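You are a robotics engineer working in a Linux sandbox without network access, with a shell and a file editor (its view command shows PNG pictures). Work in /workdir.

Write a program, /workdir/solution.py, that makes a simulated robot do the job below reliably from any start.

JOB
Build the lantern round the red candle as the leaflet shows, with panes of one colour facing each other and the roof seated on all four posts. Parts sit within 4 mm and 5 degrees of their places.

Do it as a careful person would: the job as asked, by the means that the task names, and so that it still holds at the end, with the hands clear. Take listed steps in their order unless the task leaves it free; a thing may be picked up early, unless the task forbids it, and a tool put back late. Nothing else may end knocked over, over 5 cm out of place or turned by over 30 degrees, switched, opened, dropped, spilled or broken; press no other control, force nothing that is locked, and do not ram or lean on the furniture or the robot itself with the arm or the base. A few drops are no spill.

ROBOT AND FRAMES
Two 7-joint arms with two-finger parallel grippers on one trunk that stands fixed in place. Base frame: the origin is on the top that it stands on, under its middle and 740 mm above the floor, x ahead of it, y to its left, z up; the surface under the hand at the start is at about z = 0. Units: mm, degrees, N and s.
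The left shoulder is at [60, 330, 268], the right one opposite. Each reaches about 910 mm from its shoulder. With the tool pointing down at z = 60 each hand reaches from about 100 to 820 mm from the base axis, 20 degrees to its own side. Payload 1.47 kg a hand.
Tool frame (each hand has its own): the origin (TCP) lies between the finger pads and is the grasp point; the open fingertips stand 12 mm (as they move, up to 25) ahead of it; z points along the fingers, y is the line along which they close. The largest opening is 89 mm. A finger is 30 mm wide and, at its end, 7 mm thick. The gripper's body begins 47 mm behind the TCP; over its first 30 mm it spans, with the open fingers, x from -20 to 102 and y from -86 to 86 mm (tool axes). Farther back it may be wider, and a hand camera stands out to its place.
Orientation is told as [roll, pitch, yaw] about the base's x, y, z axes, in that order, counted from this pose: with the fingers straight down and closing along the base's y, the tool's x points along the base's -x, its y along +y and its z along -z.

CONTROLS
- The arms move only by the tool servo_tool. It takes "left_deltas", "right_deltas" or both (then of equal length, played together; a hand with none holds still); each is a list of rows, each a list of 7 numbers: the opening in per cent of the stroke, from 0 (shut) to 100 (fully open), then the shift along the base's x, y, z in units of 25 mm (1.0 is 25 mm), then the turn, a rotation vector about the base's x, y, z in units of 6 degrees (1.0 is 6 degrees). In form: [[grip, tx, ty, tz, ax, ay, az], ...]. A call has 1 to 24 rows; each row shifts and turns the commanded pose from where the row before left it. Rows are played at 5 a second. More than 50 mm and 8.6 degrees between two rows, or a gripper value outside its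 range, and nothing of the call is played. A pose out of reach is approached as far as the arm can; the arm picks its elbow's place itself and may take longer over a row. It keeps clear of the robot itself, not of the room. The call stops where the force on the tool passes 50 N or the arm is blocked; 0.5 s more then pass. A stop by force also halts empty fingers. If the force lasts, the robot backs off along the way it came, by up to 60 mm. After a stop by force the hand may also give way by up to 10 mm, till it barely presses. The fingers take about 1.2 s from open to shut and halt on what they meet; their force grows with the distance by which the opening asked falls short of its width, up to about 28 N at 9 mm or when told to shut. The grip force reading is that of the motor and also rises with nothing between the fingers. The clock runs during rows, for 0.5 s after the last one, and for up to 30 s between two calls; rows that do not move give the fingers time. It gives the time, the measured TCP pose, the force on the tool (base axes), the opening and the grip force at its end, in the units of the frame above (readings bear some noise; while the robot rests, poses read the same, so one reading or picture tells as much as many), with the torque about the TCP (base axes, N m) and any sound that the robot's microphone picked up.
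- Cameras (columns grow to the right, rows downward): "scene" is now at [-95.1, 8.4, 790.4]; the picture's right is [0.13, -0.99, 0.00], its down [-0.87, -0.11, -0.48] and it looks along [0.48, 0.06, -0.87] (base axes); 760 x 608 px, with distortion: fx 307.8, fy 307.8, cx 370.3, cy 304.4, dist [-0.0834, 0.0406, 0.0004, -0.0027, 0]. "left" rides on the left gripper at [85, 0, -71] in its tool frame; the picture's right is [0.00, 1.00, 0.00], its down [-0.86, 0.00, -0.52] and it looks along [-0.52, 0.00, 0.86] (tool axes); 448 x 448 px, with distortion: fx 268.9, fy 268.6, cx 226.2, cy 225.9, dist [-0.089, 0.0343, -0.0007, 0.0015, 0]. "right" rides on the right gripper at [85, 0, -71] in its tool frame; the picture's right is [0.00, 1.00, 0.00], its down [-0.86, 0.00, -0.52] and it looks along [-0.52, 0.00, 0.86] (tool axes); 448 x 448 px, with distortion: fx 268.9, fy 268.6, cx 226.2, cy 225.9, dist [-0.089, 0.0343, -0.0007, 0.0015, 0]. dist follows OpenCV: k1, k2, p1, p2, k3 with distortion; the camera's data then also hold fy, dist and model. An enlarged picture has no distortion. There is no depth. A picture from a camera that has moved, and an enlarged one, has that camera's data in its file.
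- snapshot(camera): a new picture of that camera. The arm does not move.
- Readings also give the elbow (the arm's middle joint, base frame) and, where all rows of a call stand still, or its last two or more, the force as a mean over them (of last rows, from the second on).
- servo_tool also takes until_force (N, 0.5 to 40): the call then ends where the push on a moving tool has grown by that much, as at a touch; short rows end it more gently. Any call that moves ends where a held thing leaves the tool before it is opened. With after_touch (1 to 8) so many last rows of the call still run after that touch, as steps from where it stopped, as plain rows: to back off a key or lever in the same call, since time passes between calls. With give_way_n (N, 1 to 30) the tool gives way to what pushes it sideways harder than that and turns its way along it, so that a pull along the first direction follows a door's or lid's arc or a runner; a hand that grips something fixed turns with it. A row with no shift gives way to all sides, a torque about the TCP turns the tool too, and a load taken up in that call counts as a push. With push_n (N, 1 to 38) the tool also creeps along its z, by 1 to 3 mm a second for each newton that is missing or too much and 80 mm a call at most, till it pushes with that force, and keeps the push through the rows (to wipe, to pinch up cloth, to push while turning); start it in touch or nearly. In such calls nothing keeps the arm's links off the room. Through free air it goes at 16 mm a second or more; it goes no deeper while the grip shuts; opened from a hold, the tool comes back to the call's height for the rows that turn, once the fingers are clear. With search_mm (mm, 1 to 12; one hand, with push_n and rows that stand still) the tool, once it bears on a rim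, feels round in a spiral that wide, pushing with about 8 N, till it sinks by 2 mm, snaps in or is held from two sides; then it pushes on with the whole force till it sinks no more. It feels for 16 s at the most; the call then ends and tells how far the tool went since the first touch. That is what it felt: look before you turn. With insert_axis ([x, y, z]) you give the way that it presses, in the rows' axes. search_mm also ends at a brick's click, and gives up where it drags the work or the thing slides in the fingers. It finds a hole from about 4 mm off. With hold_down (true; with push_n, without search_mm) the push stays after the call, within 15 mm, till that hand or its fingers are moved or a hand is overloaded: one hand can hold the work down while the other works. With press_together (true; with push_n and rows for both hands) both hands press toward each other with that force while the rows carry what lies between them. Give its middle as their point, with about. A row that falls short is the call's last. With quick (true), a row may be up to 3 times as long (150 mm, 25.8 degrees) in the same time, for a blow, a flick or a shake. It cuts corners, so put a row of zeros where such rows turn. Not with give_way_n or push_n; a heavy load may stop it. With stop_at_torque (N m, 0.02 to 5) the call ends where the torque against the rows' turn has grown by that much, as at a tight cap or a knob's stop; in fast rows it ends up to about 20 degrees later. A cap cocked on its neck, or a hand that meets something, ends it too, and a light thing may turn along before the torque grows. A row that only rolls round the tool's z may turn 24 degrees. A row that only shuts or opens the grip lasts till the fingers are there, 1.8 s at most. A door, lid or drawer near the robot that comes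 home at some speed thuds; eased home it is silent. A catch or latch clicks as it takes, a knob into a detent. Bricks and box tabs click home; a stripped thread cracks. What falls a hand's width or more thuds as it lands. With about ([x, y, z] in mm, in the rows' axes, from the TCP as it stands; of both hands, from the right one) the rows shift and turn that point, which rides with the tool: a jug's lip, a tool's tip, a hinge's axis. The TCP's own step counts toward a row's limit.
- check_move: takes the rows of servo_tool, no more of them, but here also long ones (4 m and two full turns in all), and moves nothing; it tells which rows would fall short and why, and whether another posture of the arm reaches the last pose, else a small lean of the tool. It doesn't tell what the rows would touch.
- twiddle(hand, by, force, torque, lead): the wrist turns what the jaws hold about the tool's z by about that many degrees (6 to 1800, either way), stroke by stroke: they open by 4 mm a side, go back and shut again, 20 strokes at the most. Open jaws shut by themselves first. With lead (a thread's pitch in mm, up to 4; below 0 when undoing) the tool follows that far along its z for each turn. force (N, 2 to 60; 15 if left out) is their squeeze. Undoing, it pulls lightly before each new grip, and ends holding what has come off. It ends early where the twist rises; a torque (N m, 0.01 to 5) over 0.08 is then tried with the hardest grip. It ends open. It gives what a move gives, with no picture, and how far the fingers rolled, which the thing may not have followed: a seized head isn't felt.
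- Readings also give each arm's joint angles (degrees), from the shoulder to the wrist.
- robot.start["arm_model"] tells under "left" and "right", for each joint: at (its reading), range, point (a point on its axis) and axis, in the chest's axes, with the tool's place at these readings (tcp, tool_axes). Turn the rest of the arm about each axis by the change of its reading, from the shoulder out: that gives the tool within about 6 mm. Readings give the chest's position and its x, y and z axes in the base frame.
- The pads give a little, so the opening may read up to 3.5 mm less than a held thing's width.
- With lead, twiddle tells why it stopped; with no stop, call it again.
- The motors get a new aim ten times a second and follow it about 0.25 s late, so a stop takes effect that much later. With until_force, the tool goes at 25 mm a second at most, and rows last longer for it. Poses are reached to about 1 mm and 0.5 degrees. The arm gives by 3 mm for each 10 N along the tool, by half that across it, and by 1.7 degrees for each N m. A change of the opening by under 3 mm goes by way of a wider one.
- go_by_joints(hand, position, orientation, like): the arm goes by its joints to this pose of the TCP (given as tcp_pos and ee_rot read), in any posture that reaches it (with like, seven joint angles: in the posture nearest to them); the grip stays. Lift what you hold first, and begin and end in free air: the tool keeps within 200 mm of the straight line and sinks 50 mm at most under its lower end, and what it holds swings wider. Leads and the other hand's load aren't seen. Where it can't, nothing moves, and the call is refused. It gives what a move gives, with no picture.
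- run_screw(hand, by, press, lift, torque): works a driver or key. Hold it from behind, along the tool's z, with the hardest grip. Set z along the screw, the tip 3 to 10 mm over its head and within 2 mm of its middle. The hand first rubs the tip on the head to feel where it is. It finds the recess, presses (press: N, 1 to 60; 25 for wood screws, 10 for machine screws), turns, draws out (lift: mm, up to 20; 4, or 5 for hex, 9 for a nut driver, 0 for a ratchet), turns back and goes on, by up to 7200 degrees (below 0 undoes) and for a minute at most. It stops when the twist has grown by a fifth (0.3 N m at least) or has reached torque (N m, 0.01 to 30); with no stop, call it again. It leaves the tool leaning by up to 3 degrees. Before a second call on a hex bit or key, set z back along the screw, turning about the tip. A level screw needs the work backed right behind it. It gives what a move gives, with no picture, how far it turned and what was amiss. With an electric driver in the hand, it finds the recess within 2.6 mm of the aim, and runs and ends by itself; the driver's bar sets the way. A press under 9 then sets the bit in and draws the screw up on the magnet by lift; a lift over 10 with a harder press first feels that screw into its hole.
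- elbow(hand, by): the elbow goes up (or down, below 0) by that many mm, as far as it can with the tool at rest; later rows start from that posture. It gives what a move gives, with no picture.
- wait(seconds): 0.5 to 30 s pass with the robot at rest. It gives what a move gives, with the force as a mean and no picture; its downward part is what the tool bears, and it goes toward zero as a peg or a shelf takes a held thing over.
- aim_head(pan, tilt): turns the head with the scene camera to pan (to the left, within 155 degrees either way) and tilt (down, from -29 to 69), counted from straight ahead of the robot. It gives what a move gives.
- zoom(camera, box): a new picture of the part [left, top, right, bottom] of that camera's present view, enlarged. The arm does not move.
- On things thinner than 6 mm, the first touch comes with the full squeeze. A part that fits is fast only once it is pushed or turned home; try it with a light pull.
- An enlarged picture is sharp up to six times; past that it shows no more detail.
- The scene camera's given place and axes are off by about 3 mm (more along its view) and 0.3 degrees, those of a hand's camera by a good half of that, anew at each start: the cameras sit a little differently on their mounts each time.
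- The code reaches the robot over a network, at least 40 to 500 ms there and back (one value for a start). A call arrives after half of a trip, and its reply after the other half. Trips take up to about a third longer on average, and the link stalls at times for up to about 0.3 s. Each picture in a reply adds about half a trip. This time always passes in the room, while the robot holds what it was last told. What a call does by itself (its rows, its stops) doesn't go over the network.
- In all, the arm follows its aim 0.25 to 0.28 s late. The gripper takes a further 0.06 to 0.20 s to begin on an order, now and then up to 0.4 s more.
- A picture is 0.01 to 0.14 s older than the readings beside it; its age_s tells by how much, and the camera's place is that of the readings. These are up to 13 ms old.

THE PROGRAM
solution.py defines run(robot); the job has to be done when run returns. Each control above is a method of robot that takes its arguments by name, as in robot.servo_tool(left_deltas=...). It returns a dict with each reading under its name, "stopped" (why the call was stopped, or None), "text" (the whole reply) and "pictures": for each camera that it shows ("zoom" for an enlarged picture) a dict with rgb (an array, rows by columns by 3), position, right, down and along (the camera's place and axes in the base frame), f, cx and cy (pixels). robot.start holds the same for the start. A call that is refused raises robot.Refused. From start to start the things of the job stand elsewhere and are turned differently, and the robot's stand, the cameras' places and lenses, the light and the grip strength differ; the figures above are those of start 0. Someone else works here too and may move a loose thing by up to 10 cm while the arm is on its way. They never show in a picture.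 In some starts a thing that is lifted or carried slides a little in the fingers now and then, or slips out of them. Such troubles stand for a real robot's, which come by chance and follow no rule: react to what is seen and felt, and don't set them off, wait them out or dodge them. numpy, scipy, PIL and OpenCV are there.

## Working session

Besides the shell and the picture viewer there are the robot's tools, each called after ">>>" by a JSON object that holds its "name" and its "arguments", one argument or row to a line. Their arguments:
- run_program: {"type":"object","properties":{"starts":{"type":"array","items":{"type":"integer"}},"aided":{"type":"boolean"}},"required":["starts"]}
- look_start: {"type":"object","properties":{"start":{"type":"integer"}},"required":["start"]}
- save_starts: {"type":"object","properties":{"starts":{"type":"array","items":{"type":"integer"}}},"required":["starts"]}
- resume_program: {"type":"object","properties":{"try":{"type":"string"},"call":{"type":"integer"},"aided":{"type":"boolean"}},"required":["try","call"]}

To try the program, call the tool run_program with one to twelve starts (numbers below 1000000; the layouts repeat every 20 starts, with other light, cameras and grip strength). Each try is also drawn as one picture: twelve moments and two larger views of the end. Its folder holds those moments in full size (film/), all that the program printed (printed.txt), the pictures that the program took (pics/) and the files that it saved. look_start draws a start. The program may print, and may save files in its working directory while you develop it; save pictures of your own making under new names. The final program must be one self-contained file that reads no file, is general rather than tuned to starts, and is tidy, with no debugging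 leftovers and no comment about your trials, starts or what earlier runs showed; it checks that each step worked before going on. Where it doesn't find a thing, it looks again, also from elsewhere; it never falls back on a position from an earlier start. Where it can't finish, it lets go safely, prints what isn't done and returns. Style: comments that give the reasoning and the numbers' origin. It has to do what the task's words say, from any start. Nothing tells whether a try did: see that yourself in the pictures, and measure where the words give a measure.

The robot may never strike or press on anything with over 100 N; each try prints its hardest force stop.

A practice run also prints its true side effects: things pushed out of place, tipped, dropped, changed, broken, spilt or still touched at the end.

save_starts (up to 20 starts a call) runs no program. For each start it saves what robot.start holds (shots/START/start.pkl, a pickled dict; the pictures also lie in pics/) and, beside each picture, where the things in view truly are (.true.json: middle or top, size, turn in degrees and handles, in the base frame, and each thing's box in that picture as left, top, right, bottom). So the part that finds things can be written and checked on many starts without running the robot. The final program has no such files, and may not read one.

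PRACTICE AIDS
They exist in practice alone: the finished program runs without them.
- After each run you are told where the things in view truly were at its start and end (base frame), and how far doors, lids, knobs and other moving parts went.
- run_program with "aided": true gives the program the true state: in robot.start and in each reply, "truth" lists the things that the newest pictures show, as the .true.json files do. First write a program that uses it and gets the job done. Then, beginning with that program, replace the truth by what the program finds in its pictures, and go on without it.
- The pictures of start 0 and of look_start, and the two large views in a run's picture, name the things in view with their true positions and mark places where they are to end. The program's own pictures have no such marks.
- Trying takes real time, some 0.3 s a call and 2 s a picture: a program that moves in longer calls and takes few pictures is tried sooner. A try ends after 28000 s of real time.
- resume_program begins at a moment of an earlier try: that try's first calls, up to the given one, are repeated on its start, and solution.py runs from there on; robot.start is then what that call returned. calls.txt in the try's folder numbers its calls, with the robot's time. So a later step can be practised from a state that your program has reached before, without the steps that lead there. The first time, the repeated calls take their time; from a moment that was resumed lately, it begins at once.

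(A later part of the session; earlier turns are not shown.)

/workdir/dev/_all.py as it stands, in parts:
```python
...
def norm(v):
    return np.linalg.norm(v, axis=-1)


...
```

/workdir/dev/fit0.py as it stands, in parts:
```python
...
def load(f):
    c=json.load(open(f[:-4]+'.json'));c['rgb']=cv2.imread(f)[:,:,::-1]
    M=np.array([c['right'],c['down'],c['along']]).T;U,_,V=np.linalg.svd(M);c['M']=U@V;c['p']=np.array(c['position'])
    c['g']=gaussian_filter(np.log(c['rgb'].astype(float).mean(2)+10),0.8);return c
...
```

>>> {"name": "run_program", "arguments": {
  "starts": [0,1,3,4,5,7,12,14,15,17,18,19]
}}

```text
start 0: the program ran to its end; ended at 546 s after 392 calls; force stops 0; side effects: none; picture: runs/017_start0/film.png
truly, at the start (base frame, mm): lantern foot middle [403.0, 62.0, 12.0], turned 44.0 degrees; pillar candle middle [526.0, 364.0, 40.0], turned -100.0 degrees; grooved post middle [361.0, 383.0, 83.0], turned 60.0 degrees; grooved post middle [333.0, 336.0, 83.0], turned 150.0 degrees; grooved post middle [306.0, 288.0, 83.0], turned -30.0 degrees; grooved post middle [279.0, 240.0, 83.0], turned 150.0 degrees; amber pane middle [438.0, -84.0, 68.0], turned -5.0 degrees; frosted pane middle [434.0, -128.0, 68.0], turned -5.0 degrees; amber pane middle [427.0, -215.0, 68.0], turned -5.0 degrees; frosted pane middle [431.0, -168.0, 68.0], turned -5.0 degrees; lantern roof middle [182.0, -219.0, 33.0], turned 86.0 degrees; post block middle [320.0, 312.0, 15.0], turned -120.0 degrees; pane block middle [433.0, -148.0, 15.0], turned -95.0 degrees; leaflet middle [621.0, 87.0, 133.0], turned -92.0 degrees; wooden lid middle [638.0, 470.0, 79.0], turned -96.0 degrees; candle middle [638.0, 470.0, 40.0], turned -96.0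 degrees
truly, at the end (base frame, mm): lantern foot middle [403.0, 62.0, 12.0], turned 44.0 degrees; pillar candle middle [404.0, 61.0, 56.0], turned -107.0 degrees; grooved post middle [402.0, -6.0, 83.0], turned 44.0 degrees; grooved post middle [404.0, 130.0, 83.0], turned -135.0 degrees; grooved post middle [335.0, 62.0, 83.0], turned -46.0 degrees; grooved post middle [471.0, 61.0, 83.0], turned 134.0 degrees; amber pane middle [438.0, 96.0, 84.0], turned -46.0 degrees; frosted pane middle [369.0, 96.0, 84.0], turned 44.0 degrees; amber pane middle [369.0, 28.0, 84.0], turned -46.0 degrees; lantern roof middle [402.0, 62.0, 181.0], turned 44.0 degrees; post block middle [320.0, 312.0, 15.0], turned -120.0 degrees; wooden lid middle [638.0, 470.0, 79.0], turned -96.0 degrees
[392   546] END

start 1: the program ran to its end; ended at 565 s after 419 calls; force stops 0; side effects: none; picture: runs/017_start1/film.png
truly, at the start (base frame, mm): lantern foot middle [238.0, -70.0, 12.0], turned -34.0 degrees; pillar candle middle [258.0, 91.0, 40.0], turned 104.0 degrees; grooved post middle [416.0, 308.0, 83.0], turned 95.0 degrees; grooved post middle [421.0, 254.0, 83.0], turned -175.0 degrees; grooved post middle [426.0, 199.0, 83.0], turned 5.0 degrees; grooved post middle [431.0, 144.0, 83.0], turned -175.0 degrees; amber pane middle [430.0, -264.0, 68.0], turned 5.0 degrees; frosted pane middle [434.0, -308.0, 68.0], turned 5.0 degrees; amber pane middle [442.0, -396.0, 68.0], turned 5.0 degrees; frosted pane middle [438.0, -348.0, 68.0], turned 5.0 degrees; lantern roof middle [213.0, -287.0, 33.0], turned 56.0 degrees; pane block middle [436.0, -328.0, 15.0], turned -85.0 degrees; post block middle [424.0, 226.0, 15.0], turned -85.0 degrees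; leaflet middle [623.0, -19.0, 133.0], turned -93.0 degrees; wooden lid middle [638.0, 370.0, 79.0], turned -96.0 degrees
truly, at the end (base frame, mm): lantern foot middle [238.0, -70.0, 12.0], turned -34.0 degrees; pillar candle middle [237.0, -70.0, 56.0], turned 119.0 degrees; grooved post middle [249.0, -138.0, 83.0], turned 56.0 degrees; grooved post middle [224.0, -3.0, 83.0], turned -124.0 degrees; grooved post middle [170.0, -85.0, 83.0], turned -34.0 degrees; grooved post middle [304.0, -57.0, 83.0], turned 146.0 degrees; amber pane middle [209.0, -112.0, 84.0], turned -34.0 degrees; frosted pane middle [197.0, -44.0, 84.0], turned 56.0 degrees; amber pane middle [263.0, -30.0, 84.0], turned -34.0 degrees; frosted pane middle [278.0, -96.0, 84.0], turned 56.0 degrees; lantern roof middle [213.0, -287.0, 33.0], turned 56.0 degrees; pane block middle [436.0, -325.0, 15.0], turned -85.0 degrees; wooden lid middle [638.0, 370.0, 79.0], turned -96.0 degrees
Trouble: a post isn't standing in its socket.
Trouble: a post isn't standing in its socket.
Trouble: a post isn't standing in its socket.
Trouble: a post isn't standing in its socket.
[419   565] END

start 3: the program ran to its end; ended at 717 s after 469 calls; force stops 0; side effects: none; picture: runs/017_start3/film.png
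truly, at the start (base frame, mm): lantern foot middle [413.0, 142.0, 12.0], turned -2.0 degrees; pillar candle middle [266.0, 159.0, 40.0], turned 131.0 degrees; grooved post middle [361.0, 465.0, 83.0], turned 109.0 degrees; grooved post middle [379.0, 413.0, 83.0], turned -161.0 degrees; grooved post middle [397.0, 361.0, 83.0], turned 19.0 degrees; grooved post middle [416.0, 309.0, 83.0], turned -161.0 degrees; amber pane middle [452.0, -109.0, 68.0], turned -1.0 degrees; frosted pane middle [451.0, -153.0, 68.0], turned -1.0 degrees; amber pane middle [449.0, -241.0, 68.0], turned -1.0 degrees; frosted pane middle [450.0, -194.0, 68.0], turned -1.0 degrees; lantern roof middle [194.0, 5.0, 33.0], turned -150.0 degrees; pane block middle [451.0, -173.0, 15.0], turned -91.0 degrees; leaflet middle [632.0, 111.0, 133.0], turned -90.0 degrees; post block middle [388.0, 387.0, 15.0], turned -71.0 degrees; wooden lid middle [638.0, 520.0, 79.0], turned -96.0 degrees
truly, at the end (base frame, mm): lantern foot middle [413.0, 142.0, 12.0], turned -1.0 degrees; pillar candle middle [413.0, 142.0, 56.0], turned 124.0 degrees; grooved post middle [460.0, 92.0, 83.0], turned 89.0 degrees; grooved post middle [366.0, 191.0, 83.0], turned -92.0 degrees; grooved post middle [363.0, 95.0, 83.0], turned -2.0 degrees; grooved post middle [462.0, 188.0, 83.0], turned 179.0 degrees; amber pane middle [414.0, 189.0, 84.0], turned -2.0 degrees; frosted pane middle [365.0, 142.0, 84.0], turned 89.0 degrees; lantern roof middle [413.0, 141.0, 181.0], turned 178.0 degrees; post block middle [388.0, 387.0, 15.0], turned -71.0 degrees; wooden lid middle [638.0, 520.0, 79.0], turned -96.0 degrees
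Trouble: the pane met nothing where it should have.
[469   716] END

start 4: the program ran to its end; ended at 320 s after 1636 calls; force stops 0; side effects: none; picture: runs/017_start4/film.png
truly, at the start (base frame, mm): lantern foot middle [403.0, -181.0, 12.0], turned -95.0 degrees; pillar candle middle [142.0, -218.0, 40.0], turned -9.0 degrees; grooved post middle [369.0, 185.0, 83.0], turned 76.0 degrees; grooved post middle [356.0, 132.0, 83.0], turned 166.0 degrees; grooved post middle [343.0, 78.0, 83.0], turned -14.0 degrees; grooved post middle [330.0, 25.0, 83.0], turned 166.0 degrees; amber pane middle [408.0, -356.0, 68.0], turned -4.0 degrees; frosted pane middle [404.0, -400.0, 68.0], turned -4.0 degrees; amber pane middle [398.0, -487.0, 68.0], turned -4.0 degrees; frosted pane middle [401.0, -440.0, 68.0], turned -4.0 degrees; leaflet middle [614.0, -184.0, 133.0], turned -92.0 degrees; post block middle [350.0, 105.0, 15.0], turned -104.0 degrees; pane block middle [403.0, -420.0, 15.0], turned -94.0 degrees; wooden lid middle [638.0, 220.0, 79.0], turned -96.0 degrees; candle middle [638.0, 220.0, 40.0], turned -96.0 degrees; wooden lid middle [663.0, 315.0, 79.0], turned -82.0 degrees
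truly, at the end (base frame, mm): lantern foot middle [403.0, -181.0, 12.0], turned -95.0 degrees; pillar candle middle [142.0, -218.0, 40.0], turned -9.0 degrees; grooved post middle [369.0, 185.0, 83.0], turned 76.0 degrees; grooved post middle [356.0, 132.0, 83.0], turned 166.0 degrees; grooved post middle [343.0, 78.0, 83.0], turned -14.0 degrees; grooved post middle [330.0, 25.0, 83.0], turned 166.0 degrees; amber pane middle [408.0, -356.0, 68.0], turned -4.0 degrees; frosted pane middle [404.0, -400.0, 68.0], turned -4.0 degrees; amber pane middle [398.0, -487.0, 68.0], turned -4.0 degrees; frosted pane middle [401.0, -440.0, 68.0], turned -4.0 degrees; lantern roof middle [167.0, -483.0, 33.0], turned 127.0 degrees; pane block middle [403.0, -420.0, 15.0], turned -94.0 degrees
Trouble: no arm can bring the candle to its place.
Trouble: no arm can bring the candle to its place.
Trouble: no arm can bring the candle to its place.
Trouble: no arm can bring the candle to its place.
[1636   320] END

start 5: the program ran to its end; ended at 554 s after 402 calls; force stops 0; side effects: none; picture: runs/017_start5/film.png
truly, at the start (base frame, mm): lantern foot middle [348.0, 14.0, 12.0], turned 6.0 degrees; pillar candle middle [257.0, 243.0, 40.0], turned -4.0 degrees; grooved post middle [344.0, 288.0, 83.0], turned 127.0 degrees; grooved post middle [377.0, 244.0, 83.0], turned -143.0 degrees; grooved post middle [410.0, 200.0, 83.0], turned 37.0 degrees; grooved post middle [444.0, 157.0, 83.0], turned -143.0 degrees; amber pane middle [454.0, -205.0, 68.0], turned 0.0 degrees; frosted pane middle [454.0, -249.0, 68.0], turned 0.0 degrees; amber pane middle [453.0, -337.0, 68.0], turned 0.0 degrees; frosted pane middle [453.0, -289.0, 68.0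], turned 0.0 degrees; lantern roof middle [163.0, -101.0, 33.0], turned 40.0 degrees; post block middle [394.0, 222.0, 15.0], turned -53.0 degrees; pane block middle [454.0, -269.0, 15.0], turned -90.0 degrees; leaflet middle [626.0, -14.0, 133.0], turned -90.0 degrees
truly, at the end (base frame, mm): lantern foot middle [348.0, 14.0, 12.0], turned 6.0 degrees; pillar candle middle [348.0, 13.0, 56.0], turned -5.0 degrees; grooved post middle [401.0, -29.0, 83.0], turned 96.0 degrees; grooved post middle [296.0, 57.0, 83.0], turned -84.0 degrees; grooved post middle [305.0, -39.0, 83.0], turned 6.0 degrees; grooved post middle [391.0, 67.0, 83.0], turned -174.0 degrees; amber pane middle [343.0, 62.0, 84.0], turned 6.0 degrees; frosted pane middle [301.0, 9.0, 84.0], turned 96.0 degrees; lantern roof middle [348.0, 13.0, 181.0], turned 6.0 degrees; wooden lid middle [638.0, 420.0, 79.0], turned -96.0 degrees; pane block middle [454.0, -269.0, 15.0], turned -90.0 degrees
[402   554] END

start 7: the program ran to its end; ended at 312 s after 1514 calls; force stops 0; side effects: none; picture: runs/017_start7/film.png
truly, at the start (base frame, mm): lantern foot middle [220.0, 72.0, 12.0], turned 35.0 degrees; pillar candle middle [205.0, 274.0, 40.0], turned -90.0 degrees; grooved post middle [308.0, 376.0, 83.0], turned 116.0 degrees; grooved post middle [332.0, 327.0, 83.0], turned -154.0 degrees; grooved post middle [355.0, 277.0, 83.0], turned 26.0 degrees; grooved post middle [379.0, 227.0, 83.0], turned -154.0 degrees; amber pane middle [336.0, -116.0, 68.0], turned -12.0 degrees; frosted pane middle [327.0, -159.0, 68.0], turned -12.0 degrees; amber pane middle [308.0, -245.0, 68.0], turned -12.0 degrees; frosted pane middle [318.0, -199.0, 68.0],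 turned -12.0 degrees; lantern roof middle [147.0, -194.0, 33.0], turned -174.0 degrees; leaflet middle [537.0, 50.0, 133.0], turned -90.0 degrees; pane block middle [323.0, -179.0, 15.0], turned -102.0 degrees; post block middle [344.0, 302.0, 15.0], turned -64.0 degrees; wooden lid middle [538.0, 470.0, 79.0], turned -96.0 degrees; candle middle [538.0, 470.0, 40.0], turned -96.0 degrees
truly, at the end (base frame, mm): lantern foot middle [220.0, 72.0, 12.0], turned 35.0 degrees; pillar candle middle [130.0, 212.0, 40.0], turned -92.0 degrees; grooved post middle [308.0, 376.0, 83.0], turned 116.0 degrees; grooved post middle [332.0, 327.0, 83.0], turned -154.0 degrees; grooved post middle [355.0, 277.0, 83.0], turned 26.0 degrees; grooved post middle [379.0, 227.0, 83.0], turned -154.0 degrees; amber pane middle [336.0, -116.0, 68.0], turned -12.0 degrees; frosted pane middle [327.0, -159.0, 68.0], turned -12.0 degrees; lantern roof middle [147.0, -194.0, 33.0], turned -174.0 degrees; wooden lid middle [538.0, 470.0, 79.0], turned -96.0 degrees; wooden lid middle [563.0, 565.0, 79.0], turned -82.0 degrees; post block middle [344.0, 302.0, 15.0], turned -64.0 degrees; candle middle [538.0, 470.0, 40.0], turned -96.0 degrees; candle middle [563.0, 565.0, 40.0], turned -82.0 degrees
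Trouble: no arm can bring the candle to its place.
Trouble: no arm can bring the candle to its place.
Trouble: no arm can bring the candle to its place.
Trouble: no arm can bring the candle to its place.
[1514   312] END

start 12: the program ran to its end; ended at 584 s after 397 calls; force stops 0; side effects: none; picture: runs/017_start12/film.png
truly, at the start (base frame, mm): lantern foot middle [410.0, -47.0, 12.0], turned -101.0 degrees; pillar candle middle [194.0, 17.0, 40.0], turned -11.0 degrees; grooved post middle [444.0, 287.0, 83.0], turned 62.0 degrees; grooved post middle [418.0, 239.0, 83.0], turned 152.0 degrees; grooved post middle [393.0, 190.0, 83.0], turned -28.0 degrees; grooved post middle [367.0, 141.0, 83.0], turned 152.0 degrees; amber pane middle [391.0, -212.0, 68.0], turned 6.0 degrees; frosted pane middle [396.0, -256.0, 68.0], turned 6.0 degrees; amber pane middle [406.0, -343.0, 68.0], turned 6.0 degrees; frosted pane middle [401.0, -296.0, 68.0], turned 6.0 degrees; lantern roof middle [222.0, -151.0, 33.0], turned -86.0 degrees; pane block middle [398.0, -276.0, 15.0], turned -84.0 degrees; post block middle [406.0, 214.0, 15.0], turned -118.0 degrees; leaflet middle [627.0, 48.0, 133.0], turned -88.0 degrees
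truly, at the end (base frame, mm): lantern foot middle [410.0, -47.0, 12.0], turned -101.0 degrees; pillar candle middle [410.0, -48.0, 56.0], turned -30.0 degrees; grooved post middle [448.0, -104.0, 83.0], turned 79.0 degrees; grooved post middle [466.0, -9.0, 83.0], turned 169.0 degrees; grooved post middle [354.0, -86.0, 83.0], turned -11.0 degrees; grooved post middle [372.0, 9.0, 83.0], turned -101.0 degrees; amber pane middle [419.0, 0.0, 84.0], turned -11.0 degrees; frosted pane middle [363.0, -39.0, 84.0], turned 79.0 degrees; lantern roof middle [411.0, -47.0, 181.0], turned -101.0 degrees; pane block middle [398.0, -275.0, 15.0], turned -83.0 degrees; wooden lid middle [638.0, 420.0, 79.0], turned -96.0 degrees
[397   584] END

start 14: the program ran to its end; ended at 687 s after 351 calls; force stops 0; side effects: ln post0 is still touched; picture: runs/017_start14/film.png
truly, at the start (base frame, mm): lantern foot middle [163.0, 2.0, 12.0], turned -157.0 degrees; pillar candle middle [401.0, 13.0, 40.0], turned 124.0 degrees; grooved post middle [310.0, 354.0, 83.0], turned 112.0 degrees; grooved post middle [330.0, 303.0, 83.0], turned -158.0 degrees; grooved post middle [350.0, 252.0, 83.0], turned 22.0 degrees; grooved post middle [370.0, 201.0, 83.0], turned -158.0 degrees; amber pane middle [419.0, -187.0, 68.0], turned 1.0 degrees; frosted pane middle [419.0, -231.0, 68.0], turned 1.0 degrees; amber pane middle [420.0, -319.0, 68.0], turned 1.0 degrees; frosted pane middle [420.0, -271.0, 68.0], turned 1.0 degrees; lantern roof middle [242.0, -211.0, 33.0], turned -69.0 degrees; pane block middle [419.0, -251.0, 15.0], turned -89.0 degrees; leaflet middle [587.0, 0.0, 133.0], turned -90.0 degrees; post block middle [340.0, 277.0, 15.0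], turned -68.0 degrees; wooden lid middle [588.0, 420.0, 79.0], turned -96.0 degrees
truly, at the end (base frame, mm): lantern foot middle [163.0, 2.0, 12.0], turned -157.0 degrees; pillar candle middle [164.0, 1.0, 56.0], turned 102.0 degrees; grooved post middle [330.0, 470.0, 333.0], turned -3.0 degrees; grooved post middle [226.0, -24.0, 83.0], turned 113.0 degrees; grooved post middle [139.0, -61.0, 83.0], turned 23.0 degrees; grooved post middle [188.0, 65.0, 83.0], turned -157.0 degrees; amber pane middle [419.0, -187.0, 68.0], turned 1.0 degrees; frosted pane middle [419.0, -231.0, 68.0], turned 1.0 degrees; amber pane middle [420.0, -319.0, 68.0], turned 1.0 degrees; frosted pane middle [420.0, -271.0, 68.0], turned 1.0 degrees; lantern roof middle [242.0, -211.0, 33.0], turned -69.0 degrees; wooden lid middle [588.0, 420.0, 79.0], turned -96.0 degrees; wooden lid middle [613.0, 515.0, 79.0], turned -82.0 degrees; post block middle [340.0, 277.0, 15.0], turned -68.0 degrees; pane block middle [419.0, -251.0, 15.0], turned -89.0 degrees; candle middle [588.0, 420.0, 40.0], turned -96.0 degrees
Trouble: the foot isn't where it was.
Trouble: the foot isn't where it was.
Trouble: the foot isn't where it was.
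Trouble: the foot isn't where it was.
[351   687] END

start 15: the program ran to its end; ended at 408 s after 303 calls; force stops 0; side effects: none; picture: runs/017_start15/film.png
truly, at the start (base frame, mm): lantern foot middle [179.0, 23.0, 12.0], turned -171.0 degrees; pillar candle middle [421.0, 13.0, 40.0], turned 47.0 degrees; grooved post middle [310.0, 305.0, 83.0], turned 91.0 degrees; grooved post middle [311.0, 250.0, 83.0], turned -179.0 degrees; grooved post middle [312.0, 195.0, 83.0], turned 1.0 degrees; grooved post middle [314.0, 140.0, 83.0], turned -179.0 degrees; amber pane middle [423.0, -87.0, 68.0], turned 15.0 degrees; frosted pane middle [435.0, -130.0, 68.0], turned 15.0 degrees; amber pane middle [458.0, -214.0, 68.0], turned 15.0 degrees; frosted pane middle [445.0, -169.0, 68.0], turned 15.0 degrees; lantern roof middle [228.0, -324.0, 33.0], turned -60.0 degrees; leaflet middle [634.0, 83.0, 133.0], turned -90.0 degrees; post block middle [312.0, 222.0, 15.0], turned -89.0 degrees; pane block middle [440.0, -149.0, 15.0], turned -75.0 degrees; wooden lid middle [638.0, 420.0, 79.0], turned -96.0 degrees; candle middle [638.0, 420.0, 40.0], turned -96.0 degrees
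truly, at the end (base frame, mm): lantern foot middle [179.0, 23.0, 12.0], turned -171.0 degrees; pillar candle middle [179.0, 23.0, 56.0], turned 11.0 degrees; grooved post middle [124.0, 63.0, 83.0], turned -81.0 degrees; grooved post middle [234.0, -16.0, 83.0], turned 99.0 degrees; grooved post middle [140.0, -32.0, 83.0], turned 8.0 degrees; grooved post middle [219.0, 79.0, 83.0], turned -171.0 degrees; amber pane middle [188.0, -24.0, 84.0], turned 9.0 degrees; frosted pane middle [434.0, -127.0, 68.0], turned 15.0 degrees; amber pane middle [451.0, -215.0, 74.0], turned 15.0 degrees; frosted pane middle [445.0, -168.0, 68.0], turned 15.0 degrees; lantern roof middle [228.0, -324.0, 33.0], turned -60.0 degrees; wooden lid middle [638.0, 420.0, 79.0], turned -96.0 degrees; post block middle [312.0, 222.0, 15.0], turned -89.0 degrees
Trouble: no amber pane to be made out in its block.
Trouble: no amber pane to be made out in its block.
Trouble: no amber pane to be made out in its block.
Trouble: no amber pane to be made out in its block.
[303   408] END

start 17: the program ran to its end; ended at 142 s after 204 calls; force stops 0; side effects: none; picture: runs/017_start17/film.png
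truly, at the start (base frame, mm): lantern foot middle [81.0, 148.0, 12.0], turned 156.0 degrees; pillar candle middle [238.0, -108.0, 40.0], turned -97.0 degrees; grooved post middle [244.0, 152.0, 83.0], turned 123.0 degrees; grooved post middle [274.0, 106.0, 83.0], turned -147.0 degrees; grooved post middle [304.0, 60.0, 83.0], turned 33.0 degrees; grooved post middle [335.0, 14.0, 83.0], turned -147.0 degrees; amber pane middle [361.0, -119.0, 68.0], turned 23.0 degrees; frosted pane middle [379.0, -160.0, 68.0], turned 23.0 degrees; amber pane middle [413.0, -240.0, 68.0], turned 23.0 degrees; frosted pane middle [395.0, -197.0, 68.0], turned 23.0 degrees; lantern roof middle [279.0, -397.0, 33.0], turned -162.0 degrees; pane block middle [387.0, -178.0, 15.0], turned -67.0 degrees; leaflet middle [587.0, -50.0, 133.0], turned -90.0 degrees; post block middle [289.0, 83.0, 15.0], turned -57.0 degrees; wooden lid middle [588.0, 370.0, 79.0], turned -96.0 degrees
truly, at the end (base frame, mm): lantern foot middle [81.0, 148.0, 12.0], turned 156.0 degrees; pillar candle middle [238.0, -108.0, 40.0], turned -97.0 degrees; grooved post middle [244.0, 152.0, 83.0], turned 123.0 degrees; grooved post middle [274.0, 106.0, 83.0], turned -147.0 degrees; grooved post middle [304.0, 60.0, 83.0], turned 33.0 degrees; grooved post middle [335.0, 14.0, 83.0], turned -147.0 degrees; amber pane middle [361.0, -119.0, 68.0], turned 23.0 degrees; frosted pane middle [379.0, -160.0, 68.0], turned 23.0 degrees; amber pane middle [413.0, -240.0, 68.0], turned 23.0 degrees; frosted pane middle [395.0, -197.0, 68.0], turned 23.0 degrees; lantern roof middle [279.0, -397.0, 33.0], turned -162.0 degrees; wooden lid middle [588.0, 370.0, 79.0], turned -96.0 degrees; wooden lid middle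 [613.0, 465.0, 79.0], turned -82.0 degrees
Trouble: the foot isn't where it was.
Trouble: the foot isn't where it was.
Trouble: the foot isn't where it was.
Trouble: the foot isn't where it was.
[204   142] END

start 18: the program ran to its end; ended at 558 s after 397 calls; force stops 0; side effects: none; picture: runs/017_start18/film.png
truly, at the start (base frame, mm): lantern foot middle [293.0, 38.0, 12.0], turned -63.0 degrees; pillar candle middle [433.0, -2.0, 40.0], turned 153.0 degrees; grooved post middle [265.0, 348.0, 83.0], turned 114.0 degrees; grooved post middle [287.0, 298.0, 83.0], turned -156.0 degrees; grooved post middle [310.0, 247.0, 83.0], turned 24.0 degrees; grooved post middle [332.0, 197.0, 83.0], turned -156.0 degrees; amber pane middle [416.0, -182.0, 68.0], turned -11.0 degrees; frosted pane middle [408.0, -225.0, 68.0], turned -11.0 degrees; amber pane middle [392.0, -312.0, 68.0], turned -11.0 degrees; frosted pane middle [401.0, -265.0, 68.0], turned -11.0 degrees; lantern roof middle [210.0, -228.0, 33.0], turned -36.0 degrees; leaflet middle [587.0, 0.0, 133.0], turned -90.0 degrees; pane block middle [404.0, -245.0, 15.0], turned -101.0 degrees; post block middle [299.0, 272.0, 15.0], turned -66.0 degrees; wooden lid middle [588.0, 420.0, 79.0], turned -96.0 degrees
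truly, at the end (base frame, mm): lantern foot middle [293.0, 38.0, 12.0], turned -63.0 degrees; pillar candle middle [293.0, 38.0, 56.0], turned 142.0 degrees; grooved post middle [229.0, 60.0, 83.0], turned -63.0 degrees; grooved post middle [358.0, 17.0, 83.0], turned 117.0 degrees; grooved post middle [272.0, -26.0, 83.0], turned 27.0 degrees; grooved post middle [315.0, 103.0, 83.0], turned -152.0 degrees; amber pane middle [271.0, 80.0, 84.0], turned 27.0 degrees; frosted pane middle [251.0, 17.0, 84.0], turned -63.0 degrees; amber pane middle [315.0, -5.0, 84.0], turned 27.0 degrees; frosted pane middle [337.0, 60.0, 84.0], turned -63.0 degrees; lantern roof middle [294.0, 39.0, 181.0], turned -63.0 degrees; wooden lid middle [588.0, 420.0, 79.0], turned -96.0 degrees; wooden lid middle [613.0, 515.0, 79.0], turned -82.0 degrees; post block middle [298.0, 272.0, 15.0], turned -66.0 degrees; candle middle [588.0, 420.0, 40.0], turned -96.0 degrees; pane block middle [404.0, -247.0, 15.0], turned -101.0 degrees
[397   558] END

start 19: the program ran to its end; ended at 282 s after 1612 calls; force stops 0; side effects: none; picture: runs/017_start19/film.png
truly, at the start (base frame, mm): lantern foot middle [224.0, 42.0, 12.0], turned 18.0 degrees; pillar candle middle [-65.0, 79.0, 40.0], turned 78.0 degrees; grooved post middle [197.0, 345.0, 83.0], turned 96.0 degrees; grooved post middle [203.0, 290.0, 83.0], turned -174.0 degrees; grooved post middle [208.0, 235.0, 83.0], turned 6.0 degrees; grooved post middle [214.0, 180.0, 83.0], turned -174.0 degrees; amber pane middle [251.0, -204.0, 68.0], turned 0.0 degrees; frosted pane middle [251.0, -248.0, 68.0], turned 0.0 degrees; amber pane middle [252.0, -336.0, 68.0], turned 0.0 degrees; frosted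 pane middle [251.0, -289.0, 68.0], turned 0.0 degrees; lantern roof middle [24.0, -168.0, 33.0], turned -141.0 degrees; leaflet middle [431.0, 22.0, 133.0], turned -89.0 degrees; pane block middle [251.0, -269.0, 15.0], turned -90.0 degrees; post block middle [206.0, 263.0, 15.0], turned -84.0 degrees; wooden lid middle [438.0, 420.0, 79.0], turned -96.0 degrees; candle middle [438.0, 420.0, 40.0], turned -96.0 degrees
truly, at the end (base frame, mm): lantern foot middle [224.0, 42.0, 12.0], turned 18.0 degrees; pillar candle middle [-65.0, 79.0, 40.0], turned 78.0 degrees; grooved post middle [197.0, 345.0, 83.0], turned 96.0 degrees; grooved post middle [203.0, 290.0, 83.0], turned -174.0 degrees; grooved post middle [208.0, 235.0, 83.0], turned 6.0 degrees; grooved post middle [214.0, 180.0, 83.0], turned -174.0 degrees; amber pane middle [251.0, -204.0, 68.0], turned 0.0 degrees; frosted pane middle [251.0, -248.0, 68.0], turned 0.0 degrees; amber pane middle [252.0, -336.0, 68.0], turned 0.0 degrees; frosted pane middle [251.0, -289.0, 68.0], turned 0.0 degrees; lantern roof middle [24.0, -168.0, 33.0], turned -141.0 degrees; wooden lid middle [438.0, 420.0, 79.0], turned -96.0 degrees; wooden lid middle [463.0, 515.0, 79.0], turned -82.0 degrees; candle middle [438.0, 420.0, 40.0], turned -96.0 degrees; candle middle [463.0, 515.0, 40.0], turned -82.0 degrees; pane block middle [251.0, -269.0, 15.0], turned -90.0 degrees
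Trouble: no arm can bring the candle to its place.
Trouble: no arm can bring the candle to its place.
Trouble: no arm can bring the candle to its place.
Trouble: no arm can bring the candle to its place.
[1612   282] END
```

```bash
cd /workdir/runs; for s in 0 1 3 4 5 7 12 14 15 17 18 19; do echo "== $s: $(grep -E '^Trouble|SLIP|SHORT|SOUND|miss' 017_start$s/log.txt | cut -c1-110 | uniq -c | head -7)"; done
```

```text
== 0:       1 [103   140]   miss [-0.15 -0.04] z -1.76 aim [0. 0.]
== 1:       2 Trouble: the pane block isn't where it was.
      1 [371   517]   miss [-0.84 -1.4 ] z -0.28 aim [0. 0.]
      8 Trouble: a post isn't standing in its socket.
== 3:       1 [103   155]   miss [ 0.17 -0.14] z -1.62 aim [0. 0.]
      1 [137   205]   miss [0.21 0.34] z -1.34 aim [0. 0.]
      1 [318   480]   miss [ 0.51 -0.04] z -1.07 aim [0. 0.]
      1 [321   484]   miss [-0.13  0.62] z -1.07 aim [-0.2  0.4]
      1 [324   488]   miss [-0.45 -0.7 ] z -0.77 aim [-0.2 -0.7]
      1 [327   492]   miss [-0.5  0.2] z -0.77 aim [-0.5  0.2]
      1 [330   495]   miss [ 1.07 -1.1 ] z -0.66 aim [ 0.3 -1.3]
== 4:      10 Trouble: no arm can bring the candle to its place.
== 5:       1 [137   183]   miss [-0.49 -0.35] z -1.44 aim [0. 0.]
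      1 [204   276]   miss [-1.13  0.28] z -1.20 aim [0. 0.]
== 7:       1 Trouble: the candle isn't where it was.
      9 Trouble: no arm can bring the candle to its place.
== 12:       1 [272   399]   miss [ 0.37 -0.69] z 0.33 aim [0. 0.]
      1 [275   403]   miss [-0.75  0.55] z -2.76 aim [0.  0.3]
      1 [278   408]   miss [ 0.14 -0.44] z 0.43 aim [0.1 0. ]
== 14:       1 [101   152]   miss [-0.58 -0.23] z -1.28 aim [0. 0.]
      1 [105   158]   miss [0.55 1.49] z -1.18 aim [0.3 0.1]
     10 Trouble: the foot isn't where it was.
== 15:       1 [215   317]   SLIP at [ 459.2 -211.2  270.4] w 0.2
      1 Trouble: the part slipped out of the fingers.
      9 Trouble: no amber pane to be made out in its block.
== 17:      10 Trouble: the foot isn't where it was.
== 18:       1 [197   275]   miss [ 0.54 -0.5 ] z -0.04 aim [0. 0.]
== 19:      10 Trouble: no arm can bring the candle to its place.
```

```bash
cd /workdir/runs && for s in 4 7 19; do echo "== $s"; awk '/>> fetch_loose/{n++} n==(s==7?2:1)' s=$s 017_start$s/log.txt | cut -c1-200 | cut -c13- | sed 's/[0-9]\+ mm/N mm/g; s/[0-9.]\+ degrees/N deg/g; s/rows\? [0-9]\+\( to [0-9]\+\)\?/row/g' | sort | uniq -c | sort -rn | head -8; done; echo; awk '/>> fetch_loose/{n++} n==1' 017_start4/log.txt | head -8 | cut -c1-250
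```

```text
== 4
     16   chk right : row (row: joint 2, 4 at its end ; short by 35.N mm and N deg; another posture of the arm reaches the last pos
     15   chk right : row, 5 (row: joint 2, 4 at its end ; short by 37.N mm and N deg; another posture of the arm reaches the last 
      8   chk right : row (row: joint 2, 4 at its end ; short by 36.N mm and N deg; another posture of the arm reaches the last pos
      7   chk left : row, 6, 7, 8 (row: the arm would meet the other arm; short by 117.N mm and N deg; another posture of the arm reaches the last pose)
      5   chk right : row, 5 (row: joint 2, 4 at its end ; short by 36.N mm and N deg; another posture of the arm reaches the last 
      5   chk left : row, 6, 7, 8 (row: the arm would meet the other arm; short by 75.N mm and N deg; another posture of the arm reaches the last pose)
      5   chk left : row, 6, 7, 8 (row: the arm would meet the other arm; short by 118.N mm and N deg; another posture of the arm reaches the last pose)
      4   chk left : row, 6, 7, 8 (row: the arm would meet the other arm; short by 86.N mm and N deg; another posture of the arm reaches the last pose)
== 7
     26   chk left : row (row: joint 2, 4 at its end ; short by 38.N mm and N deg; another posture of the arm reaches the last pose
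      7   chk right : row, 6, 7 (row: the arm would meet the other arm; short by 46.N mm and N deg; another posture of the arm reaches the last pose)
      7   chk left : row (row: joint 2, 4, 7 at its end ; short by 38.N mm and N deg; another posture of the arm reaches the last p
      6   chk right : row, 6, 7 (row: the arm would meet the other arm; short by 50.N mm and N deg; another posture of the arm reaches the last pose)
      5   chk right : row, 6, 7 (row: the arm would meet the other arm; short by 27.N mm and N deg; another posture of the arm reaches the last pose)
      5   chk right : row, 6, 7 (row: the arm would meet the other arm; short by 22.N mm and N deg; another posture of the arm reaches the last pose)
      4   chk right : row, 6, 7 (row: the arm would meet the other arm; short by 47.N mm and N deg; another posture of the arm reaches the last pose)
      4   chk left : row, 4, 5 (row: the arm would meet the robot's body; short by 25.N mm and N deg; another posture of the arm reaches the last pose)
== 19
      3   chk right : row, 6, 7, 8, 9 (row: the arm would meet the robot's body; short by 138.N mm and N deg; another posture of the arm reaches the las
      3   chk right : row, 6, 7, 8 (row: the arm would meet the robot's body; short by 130.N mm and N deg; another posture of the arm reaches the last po
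      3   chk right : row, 5, 6, 7, 8, 9 (row: the arm would meet the robot's body; short by 64.N mm and N deg; another posture of the arm reaches the la
      3   chk right : row, 5, 6, 7, 8 (row: the arm would meet the robot's body; short by 28.N mm and N deg; another posture of the arm reaches the last 
      3   chk right : row, 5, 6, 7, 8 (row: the arm would meet the robot's body; short by 11.N mm and N deg; another posture of the arm reaches the last 
      3   chk right : row, 5, 6, 7 (row: the arm would meet the robot's body; short by 91.N mm and N deg; another posture of the arm reaches the last pos
      3   chk right : row, 5, 6, 7 (row: the arm would meet the robot's body; short by 75.N mm and N deg; another posture of the arm reaches the last pos
      3   chk right : row, 5, 6, 7 (row: the arm would meet the robot's body; short by 73.N mm and N deg; another posture of the arm reaches the last pos

[ 53    65] >> fetch_loose
[ 57    74]   chk right : row 4, 5 (row 4: joint 2, 4 at its end ; short by 34.0 mm and 0.0 degrees; another posture of the arm reaches the last 
[ 58    74]   chk right : row 4, 5 (row 4: joint 2, 4 at its end ; short by 34.0 mm and 0.0 degrees; another posture of the arm reaches the last 
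[ 59    74]   chk right : row 4, 5 (row 4: joint 2, 4 at its end ; short by 34.0 mm and 0.0 degrees; another posture of the arm reaches the last 
[ 60    74]   chk right : row 4 (row 4: joint 2, 4 at its end ; short by 36.0 mm and 0.0 degrees; another posture of the arm reaches the last pos
[ 61    74]   chk right : row 4 (row 4: joint 2, 4 at its end ; short by 36.0 mm and 0.0 degrees; another posture of the arm reaches the last pos
[ 62    74]   chk right : row 4 (row 4: joint 2, 4 at its end ; short by 36.0 mm and 0.0 degrees; another posture of the arm reaches the last pos
[ 63    74]   chk right : row 4 (row 4: joint 2, 4 at its end ; short by 37.0 mm and 0.0 degrees; another posture of the arm reaches the last pos
```

```bash
cd /workdir && python3 - <<'EOF'
import pickle,json,glob,numpy as np
np.set_printoptions(precision=1,suppress=True,linewidth=170)
s=pickle.load(open('shots/0/start.pkl','rb'))
m=s['arm_model']
print(m.keys())
for side in ('left','right'):
    print(side,json.dumps(m[side])[:1500])
for i in range(20):
    T={}
    for f in glob.glob(f'shots/{i}/pics/*.true.json'):
        d=json.load(open(f)); d=d if isinstance(d,list) else d.get('things',d)
        for t in d: T.setdefault(t['name'],t.get('middle'))
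    def r(p): return '(%4d %4d | %3d %3d)'%(p[0],p[1],np.hypot(p[0]-60,p[1]-330),np.hypot(p[0]-60,p[1]+330)) if p else '   -   '
    print('%2d'%i,*[k[-6:]+r(T.get(k)) for k in ('lantern foot','pillar candle','lantern roof','post block','pane block')])
EOF
```

```text
dict_keys(['left', 'right'])
left {"at": [68.29, -32.45, -52.18, 130.62, -26.36, 72.59, -150.66], "range": [[-175.0, 175.0], [-116.0, 118.0], [-175.0, 175.0], [-3.0, 181.0], [-175.0, 175.0], [-95.0, 178.0], [-175.0, 175.0]], "point": [[60.0, 330.0, 0.0], [60.0, 330.0, 0.0], [1.8, 476.1, 247.3], [50.4, 466.2, 264.6], [370.3, 325.8, 228.2], [370.3, 325.8, 228.2], [436.5, 288.6, 131.2]], "axis": [[0.0, 0.0, -1.0], [0.929, 0.37, 0.0], [0.1985, -0.4985, -0.8439], [0.323, 0.8462, -0.4238], [-0.8316, 0.4676, 0.2996], [0.49, 0.8717, -0.0002], [0.0005, -0.0001, 1.0]], "slides": [false, false, false, false, false, false, false], "tcp": [436.4, 288.6, -18.6], "tool_axes": [[-1.0, 0.0, 0.0005], [0.0, 1.0, 0.0001], [-0.0005, 0.0001, -1.0]]}
right {"at": [42.68, -13.42, -4.27, 118.23, -1.02, 75.16, -141.2], "range": [[-175.0, 175.0], [-116.0, 118.0], [-175.0, 175.0], [-3.0, 181.0], [-175.0, 175.0], [-95.0, 178.0], [-175.0, 175.0]], "point": [[60.0, -330.0, 0.0], [60.0, -330.0, 0.0], [10.0, -376.1, 285.0], [50.1, -344.5, 297.2], [324.5, -125.7, 284.4], [324.5, -125.7, 284.4], [383.7, -78.1, 187.4]], "axis": [[0.0, 0.0, 1.0], [-0.6779, 0.7351, 0.0], [-0.1707, -0.1574, 0.9727], [-0.6227, 0.7822, 0.0173], [0.7535, 0.6055, -0.256], [-0.6264, 0.7795, 0.0001], [0.0, 0.0001, -1.0]], "slides": [false, false, false, false, false, false, false], "tcp": [383.7, -78.1, 37.6], "tool_axes": [[-1.0, 0.0002, 0.0], [0.0002, 1.0, 0.0001], [0.0, 0.0001, -1.0]]}
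 0 n foot   -    candle   -    n roof   -     block   -     block   -   
 1 n foot   -    candle   -    n roof   -     block   -     block   -   
 2 n foot   -    candle   -    n roof   -     block   -     block   -   
 3 n foot   -    candle   -    n roof   -     block   -     block   -   
 4 n foot   -    candle   -    n roof   -     block   -     block   -   
 5 n foot   -    candle   -    n roof   -     block   -     block   -   
 6 n foot   -    candle   -    n roof   -     block   -     block   -   
 7 n foot   -    candle   -    n roof   -     block   -     block   -   
 8 n foot   -    candle   -    n roof   -     block   -     block   -   
 9 n foot   -    candle   -    n roof   -     block   -     block   -   
10 n foot   -    candle   -    n roof   -     block   -     block   -   
11 n foot   -    candle   -    n roof   -     block   -     block   -   
12 n foot   -    candle   -    n roof   -     block   -     block   -   
13 n foot   -    candle   -    n roof   -     block   -     block   -   
14 n foot   -    candle   -    n roof   -     block   -     block   -   
15 n foot   -    candle   -    n roof   -     block   -     block   -   
16 n foot   -    candle   -    n roof   -     block   -     block   -   
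17 n foot   -    candle   -    n roof   -     block   -     block   -   
18 n foot   -    candle   -    n roof   -     block   -     block   -   
19 n foot   -    candle   -    n roof   -     block   -     block   -   
```

```bash
cd /workdir && head -c 600 shots/0/pics/000_scene.true.json; echo; python3 - <<'EOF'
import pickle,json,glob,numpy as np
for i in range(20):
    T={}
    for f in glob.glob(f'shots/{i}/pics/*.true.json'):
        d=json.load(open(f)); d=d if isinstance(d,list) else next(v for v in d.values() if isinstance(v,list))
        for t in d: T.setdefault(t['name'],next((v for k,v in t.items() if 'middle' in k),None))
    def r(p): return '(%4d %4d | %3d %3d)'%(p[0],p[1],np.hypot(p[0]-60,p[1]-330),np.hypot(p[0]-60,p[1]+330)) if p else '   -   '
    print('%2d'%i,*[k[:1]+k[-5:]+r(T.get(k)) for k in ('lantern foot','pillar candle','lantern roof','post block','pane block')])
EOF
```

```text
{"time_s": 0.0, "things": [{"name": "lantern foot", "centre": [403.0, 62.0, 12.0], "size": [132.0, 132.0, 24.0], "yaw": 44.0, "tilt": 0, "foot_top_z": [0.0, 24.0], "box": [345, 256, 406, 311]}, {"name": "pillar candle", "centre": [526.0, 364.0, 40.0], "size": [50.0, 50.0, 79.0], "yaw": -100.0, "tilt": 0, "foot_top_z": [0.0, 79.0], "box": [276, 224, 297, 250]}, {"name": "grooved post", "centre": [361.0, 383.0, 83.0], "size": [18.0, 18.0, 150.0], "yaw": 60.0, "tilt": 0, "foot_top_z": [8.0, 158.0], "box": [248, 249, 270, 283]}, {"name": "grooved post", "centre": [333.0, 336.0, 83.0], "size": [18.
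 0 l foot   -    pandle   -    l roof   -    pblock   -    pblock   -   
 1 l foot   -    pandle   -    l roof   -    pblock   -    pblock   -   
 2 l foot   -    pandle   -    l roof   -    pblock   -    pblock   -   
 3 l foot   -    pandle   -    l roof   -    pblock   -    pblock   -   
 4 l foot   -    pandle   -    l roof   -    pblock   -    pblock   -   
 5 l foot   -    pandle   -    l roof   -    pblock   -    pblock   -   
 6 l foot   -    pandle   -    l roof   -    pblock   -    pblock   -   
 7 l foot   -    pandle   -    l roof   -    pblock   -    pblock   -   
 8 l foot   -    pandle   -    l roof   -    pblock   -    pblock   -   
 9 l foot   -    pandle   -    l roof   -    pblock   -    pblock   -   
10 l foot   -    pandle   -    l roof   -    pblock   -    pblock   -   
11 l foot   -    pandle   -    l roof   -    pblock   -    pblock   -   
12 l foot   -    pandle   -    l roof   -    pblock   -    pblock   -   
13 l foot   -    pandle   -    l roof   -    pblock   -    pblock   -   
14 l foot   -    pandle   -    l roof   -    pblock   -    pblock   -   
15 l foot   -    pandle   -    l roof   -    pblock   -    pblock   -   
16 l foot   -    pandle   -    l roof   -    pblock   -    pblock   -   
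17 l foot   -    pandle   -    l roof   -    pblock   -    pblock   -   
18 l foot   -    pandle   -    l roof   -    pblock   -    pblock   -   
19 l foot   -    pandle   -    l roof   -    pblock   -    pblock   -   
```

```bash
cd /workdir && python3 - <<'EOF'
import pickle,json,glob,numpy as np
for i in range(20):
    T={}
    for f in glob.glob(f'shots/{i}/pics/*.true.json'):
        for t in json.load(open(f))['things']: T.setdefault(t['name'],t.get('centre'))
    def r(p): return '(%4d %4d|%3d %3d)'%(p[0],p[1],np.hypot(p[0]-60,p[1]-330),np.hypot(p[0]-60,p[1]+330)) if p else '        -        '
    print('%2d'%i,*[n+r(T.get(k)) for n,k in zip('FCRPG',('lantern foot','pillar candle','lantern roof','post block','pane block'))])
EOF
cat > dev/kin.py <<'EOF'
import pickle,numpy as np
from scipy.spatial.transform import Rotation as R
from scipy.optimize import least_squares
np.set_printoptions(precision=1,suppress=True,linewidth=170)
M=pickle.load(open('/workdir/shots/0/start.pkl','rb'))['arm_model']
def fk(side,q):
    m=M[side]; T=np.eye(4); pts=[]
    for a,p,ax,qq in zip(m['at'],m['point'],m['axis'],q):
        pts.append(T[:3,:3]@p+T[:3,3]+[0,0,268])
        S=np.eye(4); S[:3,:3]=R.from_rotvec(np.array(ax)/np.linalg.norm(ax)*(qq-a),degrees=True).as_matrix(); S[:3,3]=p-S[:3,:3]@p; T=T@S
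    return T[:3,:3]@m['tcp']+T[:3,3]+[0,0,268], T[:3,:3]@np.array(m['tool_axes']).T, pts
if __name__=='__main__':
    print(*fk('right',[0]*7),sep='\n')
    # planar posture: min radius by height, tool down
    for z in (60,100,150,200,250,300,350,400,450):
        out=[]
        for r in range(60,400,10):
            f=lambda x:np.r_[(fk('right',[0,x[0],0,x[1],0,x[2],0])[0]-[60+r,-330,z]),100*(fk('right',[0,x[0],0,x[1],0,x[2],0])[1][:,2]-[0,0,-1])]
            s=least_squares(f,[-30,140,60],bounds=([-116,-3,-95],[118,181,178]))
            if s.cost<1: out.append((r,s.x))
            if len(out)>0: break
        print(z,out)
EOF
python3 dev/kin.py
```

```text
 0 F( 403   62|435 520) C( 526  364|467 835) R( 182 -219|562 164) P( 320  312|260 692) G( 433 -148|606 415)
 1 F( 238  -70|437 315) C( 258   91|310 465) R( 213 -287|635 158) P( 424  226|378 664) G( 436 -328|757 376)
 2 F( 429    8|489 500) C( 250 -118|486 284) R( 256   90|309 463) P( 358  308|298 704) G( 457 -231|687 409)
 3 F( 413  142|399 589) C( 266  159|267 530) R( 194    5|351 360) P( 388  387|332 788) G( 451 -173|637 421)
 4 F( 403 -181|615 373) C( 142 -218|554 138) R        -         P( 350  105|367 522) G( 403 -420|824 354)
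 5 F( 348   14|427 448) C( 257  243|215 605) R( 163 -101|443 251) P( 394  222|351 645) G( 454 -269|716 398)
 6 F( 357   42|413 476) C( 191  126|242 474) R( 211 -219|569 187) P( 397  278|340 695) G( 388 -286|697 330)
 7 F( 220   72|303 432) C( 205  274|155 621) R( 147 -194|531 161) P( 344  302|285 692) G( 323 -179|572 303)
 8 F( 427   41|467 521) C( 375  -97|530 391) R( 172 -175|517 191) P( 453  297|394 739) G( 437 -281|717 380)
 9 F( 339   34|406 458) C( 100   93|240 424) R( 179 -187|530 186) P( 294  288|237 660) G( 375 -210|625 337)
10 F( 287   91|329 478) C( 427  141|412 597) R( 296 -135|521 306) P( 435  391|379 812) G( 463  -38|545 497)
11 F( 342   32|410 458) C( 210   29|336 389) R( 196 -191|538 194) P( 405  289|347 708) G( 459 -242|697 408)
12 F( 410  -47|514 450) C( 194   17|340 371) R( 222 -151|507 241) P( 406  214|364 644) G( 398 -276|693 342)
13 F( 302  -29|432 386) C( 100  126|207 457) R( 210 -238|587 175) P( 365  210|327 620) G( 412 -273|698 356)
14 F( 163    2|343 347) C( 401   13|465 483) R( 242 -211|570 217) P( 340  277|284 668) G( 419 -251|682 367)
15 F( 179   23|329 372) C( 421   13|480 497) R( 228 -324|675 168) P( 312  222|274 606) G( 440 -149|611 420)
16 F( 315   70|364 474) C(  98  210|125 541) R( 251 -230|591 215) P( 335  350|275 733) G( 449 -177|639 418)
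17 F(  81  148|183 478) C( 238 -108|472 284) R( 279 -397|759 229) P( 289   83|336 472) G( 387 -178|604 360)
18 F( 293   38|373 435) C( 433   -2|499 496) R( 210 -228|577 181) P( 299  272|245 647) G( 404 -245|670 354)
19 F( 224   42|331 406) C( -65   79|280 427) R(  24 -168|499 165) P( 206  263|160 610) G( 251 -269|628 200)
[ -41.  -329.9 1150.4]
[[-1. -0. -0.]
 [ 0. -1.  0.]
 [-0.  0.  1.]]
[array([  60., -330.,  268.]), array([  60., -330.,  268.]), array([  60., -330.,  561.]), array([ 112.5, -330. ,  561.1]), array([  34.9, -330. ,  903.6]), array([  34.9, -330. ,  903.6]), array([ -41. , -330. , 1000.6])]
60 [(210, array([-36.9, 179.9,  36.9]))]
100 [(180, array([-58.9, 181. ,  58.6]))]
150 [(110, array([-97.1, 181. ,  96.3]))]
200 [(60, array([-106.6,  172.2,  114.4]))]
250 [(60, array([-96.6, 162.6, 114.1]))]
300 [(60, array([-88.3, 152.8, 115.6]))]
350 [(60, array([-80.9, 142.6, 118.3]))]
400 [(60, array([-73.7, 132. , 121.7]))]
450 [(60, array([-66.5, 120.6, 125.9]))]
```

```bash
cd /workdir/runs/017_start15 && grep -n -B6 -A22 SLIP log.txt | grep -v genexpr | cut -c1-170; ls pics/*.png | tail -30 | tr '\n' ' '; ls film
```

```text
121-[203   302]   panes {0: 'amber', 1: 'frosted', 2: 'frosted', 3: 'amber'}
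122-[204   302]   plan right [ 458. -211.  122.] -165
123-[207   304]   fit refresh pane block s0.93 n164 d [-0.02 -0.12 -0.   -0.    0.   -0.03] at [ 441.  -147.6   -0. ] 105.3
124-[209   306]   fit refresh pane block s0.98 n164 d [-0.15  0.03 -0.   -0.    0.   -0.03] at [ 441.  -147.7   -0. ] 105.3
125-[213   314] >> install
126-[215   317] STOP stopped in row 9 (right hand): the held thing left the tool; the commanded pose is now the measured one
127:[215   317]   SLIP at [ 459.2 -211.2  270.4] w 0.2
128-Trouble: the part slipped out of the fingers.
129-[215   317] >> back_off
130-[218   320] >> fetch_pane
131-[221   324]   fit refresh pane block s0.80 n164 d [ 0.48  0.04  0.   -0.    0.    0.03] at [ 440.8 -147.3   -0. ] 105.3
140-[222   324]   panes {1: 'frosted', 2: 'frosted', 3: 'amber'}
141-[223   324]   plan right [423. -84. 122.] -165
142-[226   326]   fit refresh pane block s1.00 n164 d [ 0.08  0.03  0.   -0.    0.   -0.04] at [ 440.8 -147.2   -0. ] 105.3
143-[228   328]   fit refresh pane block s0.96 n164 d [-0.19 -0.03 -0.   -0.    0.    0.01] at [ 440.9 -147.4   -0. ] 105.3
144-[232   336] >> install
145-[235   342]   fit refresh foot s0.81 n155 d [ 0.43  0.5  -0.    0.   -0.   -0.02] at [180.1  24.8  -0. ] 9.0
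146-[238   349]   felt [-0.42  0.    5.48]
147-[240   349]   fit check_hold pane s0.87 n107 d [ 0.23 -0.97  0.27  0.06 -0.32 -0.35] at [187.3 -21.7 285.6] -171.0
148-[240   349]   hold [-0.19 -0.97  5.75  0.06 -0.32 -0.35] w 2.7
149-[241   349]   fit refresh foot s0.96 n213 d [-0.03 -0.25 -0.    0.   -0.    0.01] at [180.1  24.5  -0. ] 9.0
pics/253_zoom.png pics/256_zoom.png pics/257_zoom.png pics/261_zoom.png pics/263_zoom.png pics/271_zoom.png pics/275_zoom.png pics/276_zoom.png pics/277_zoom.png pics/278_zoom.png pics/279_zoom.png pics/293_zoom.png pics/296_zoom.png pics/297_zoom.png pics/302_zoom.png pics/303_zoom.png pics/307_zoom.png pics/308_zoom.png pics/312_zoom.png pics/313_zoom.png pics/317_zoom.png pics/318_zoom.png pics/322_zoom.png pics/323_zoom.png pics/327_zoom.png pics/328_zoom.png pics/332_zoom.png pics/333_zoom.png pics/338_zoom.png pics/339_zoom.png 00_0s.png
01_23s.png
02_39s.png
03_64s.png
04_92s.png
05_119s.png
06_144s.png
07_182s.png
08_227s.png
09_284s.png
10_342s.png
11_408s.png
```

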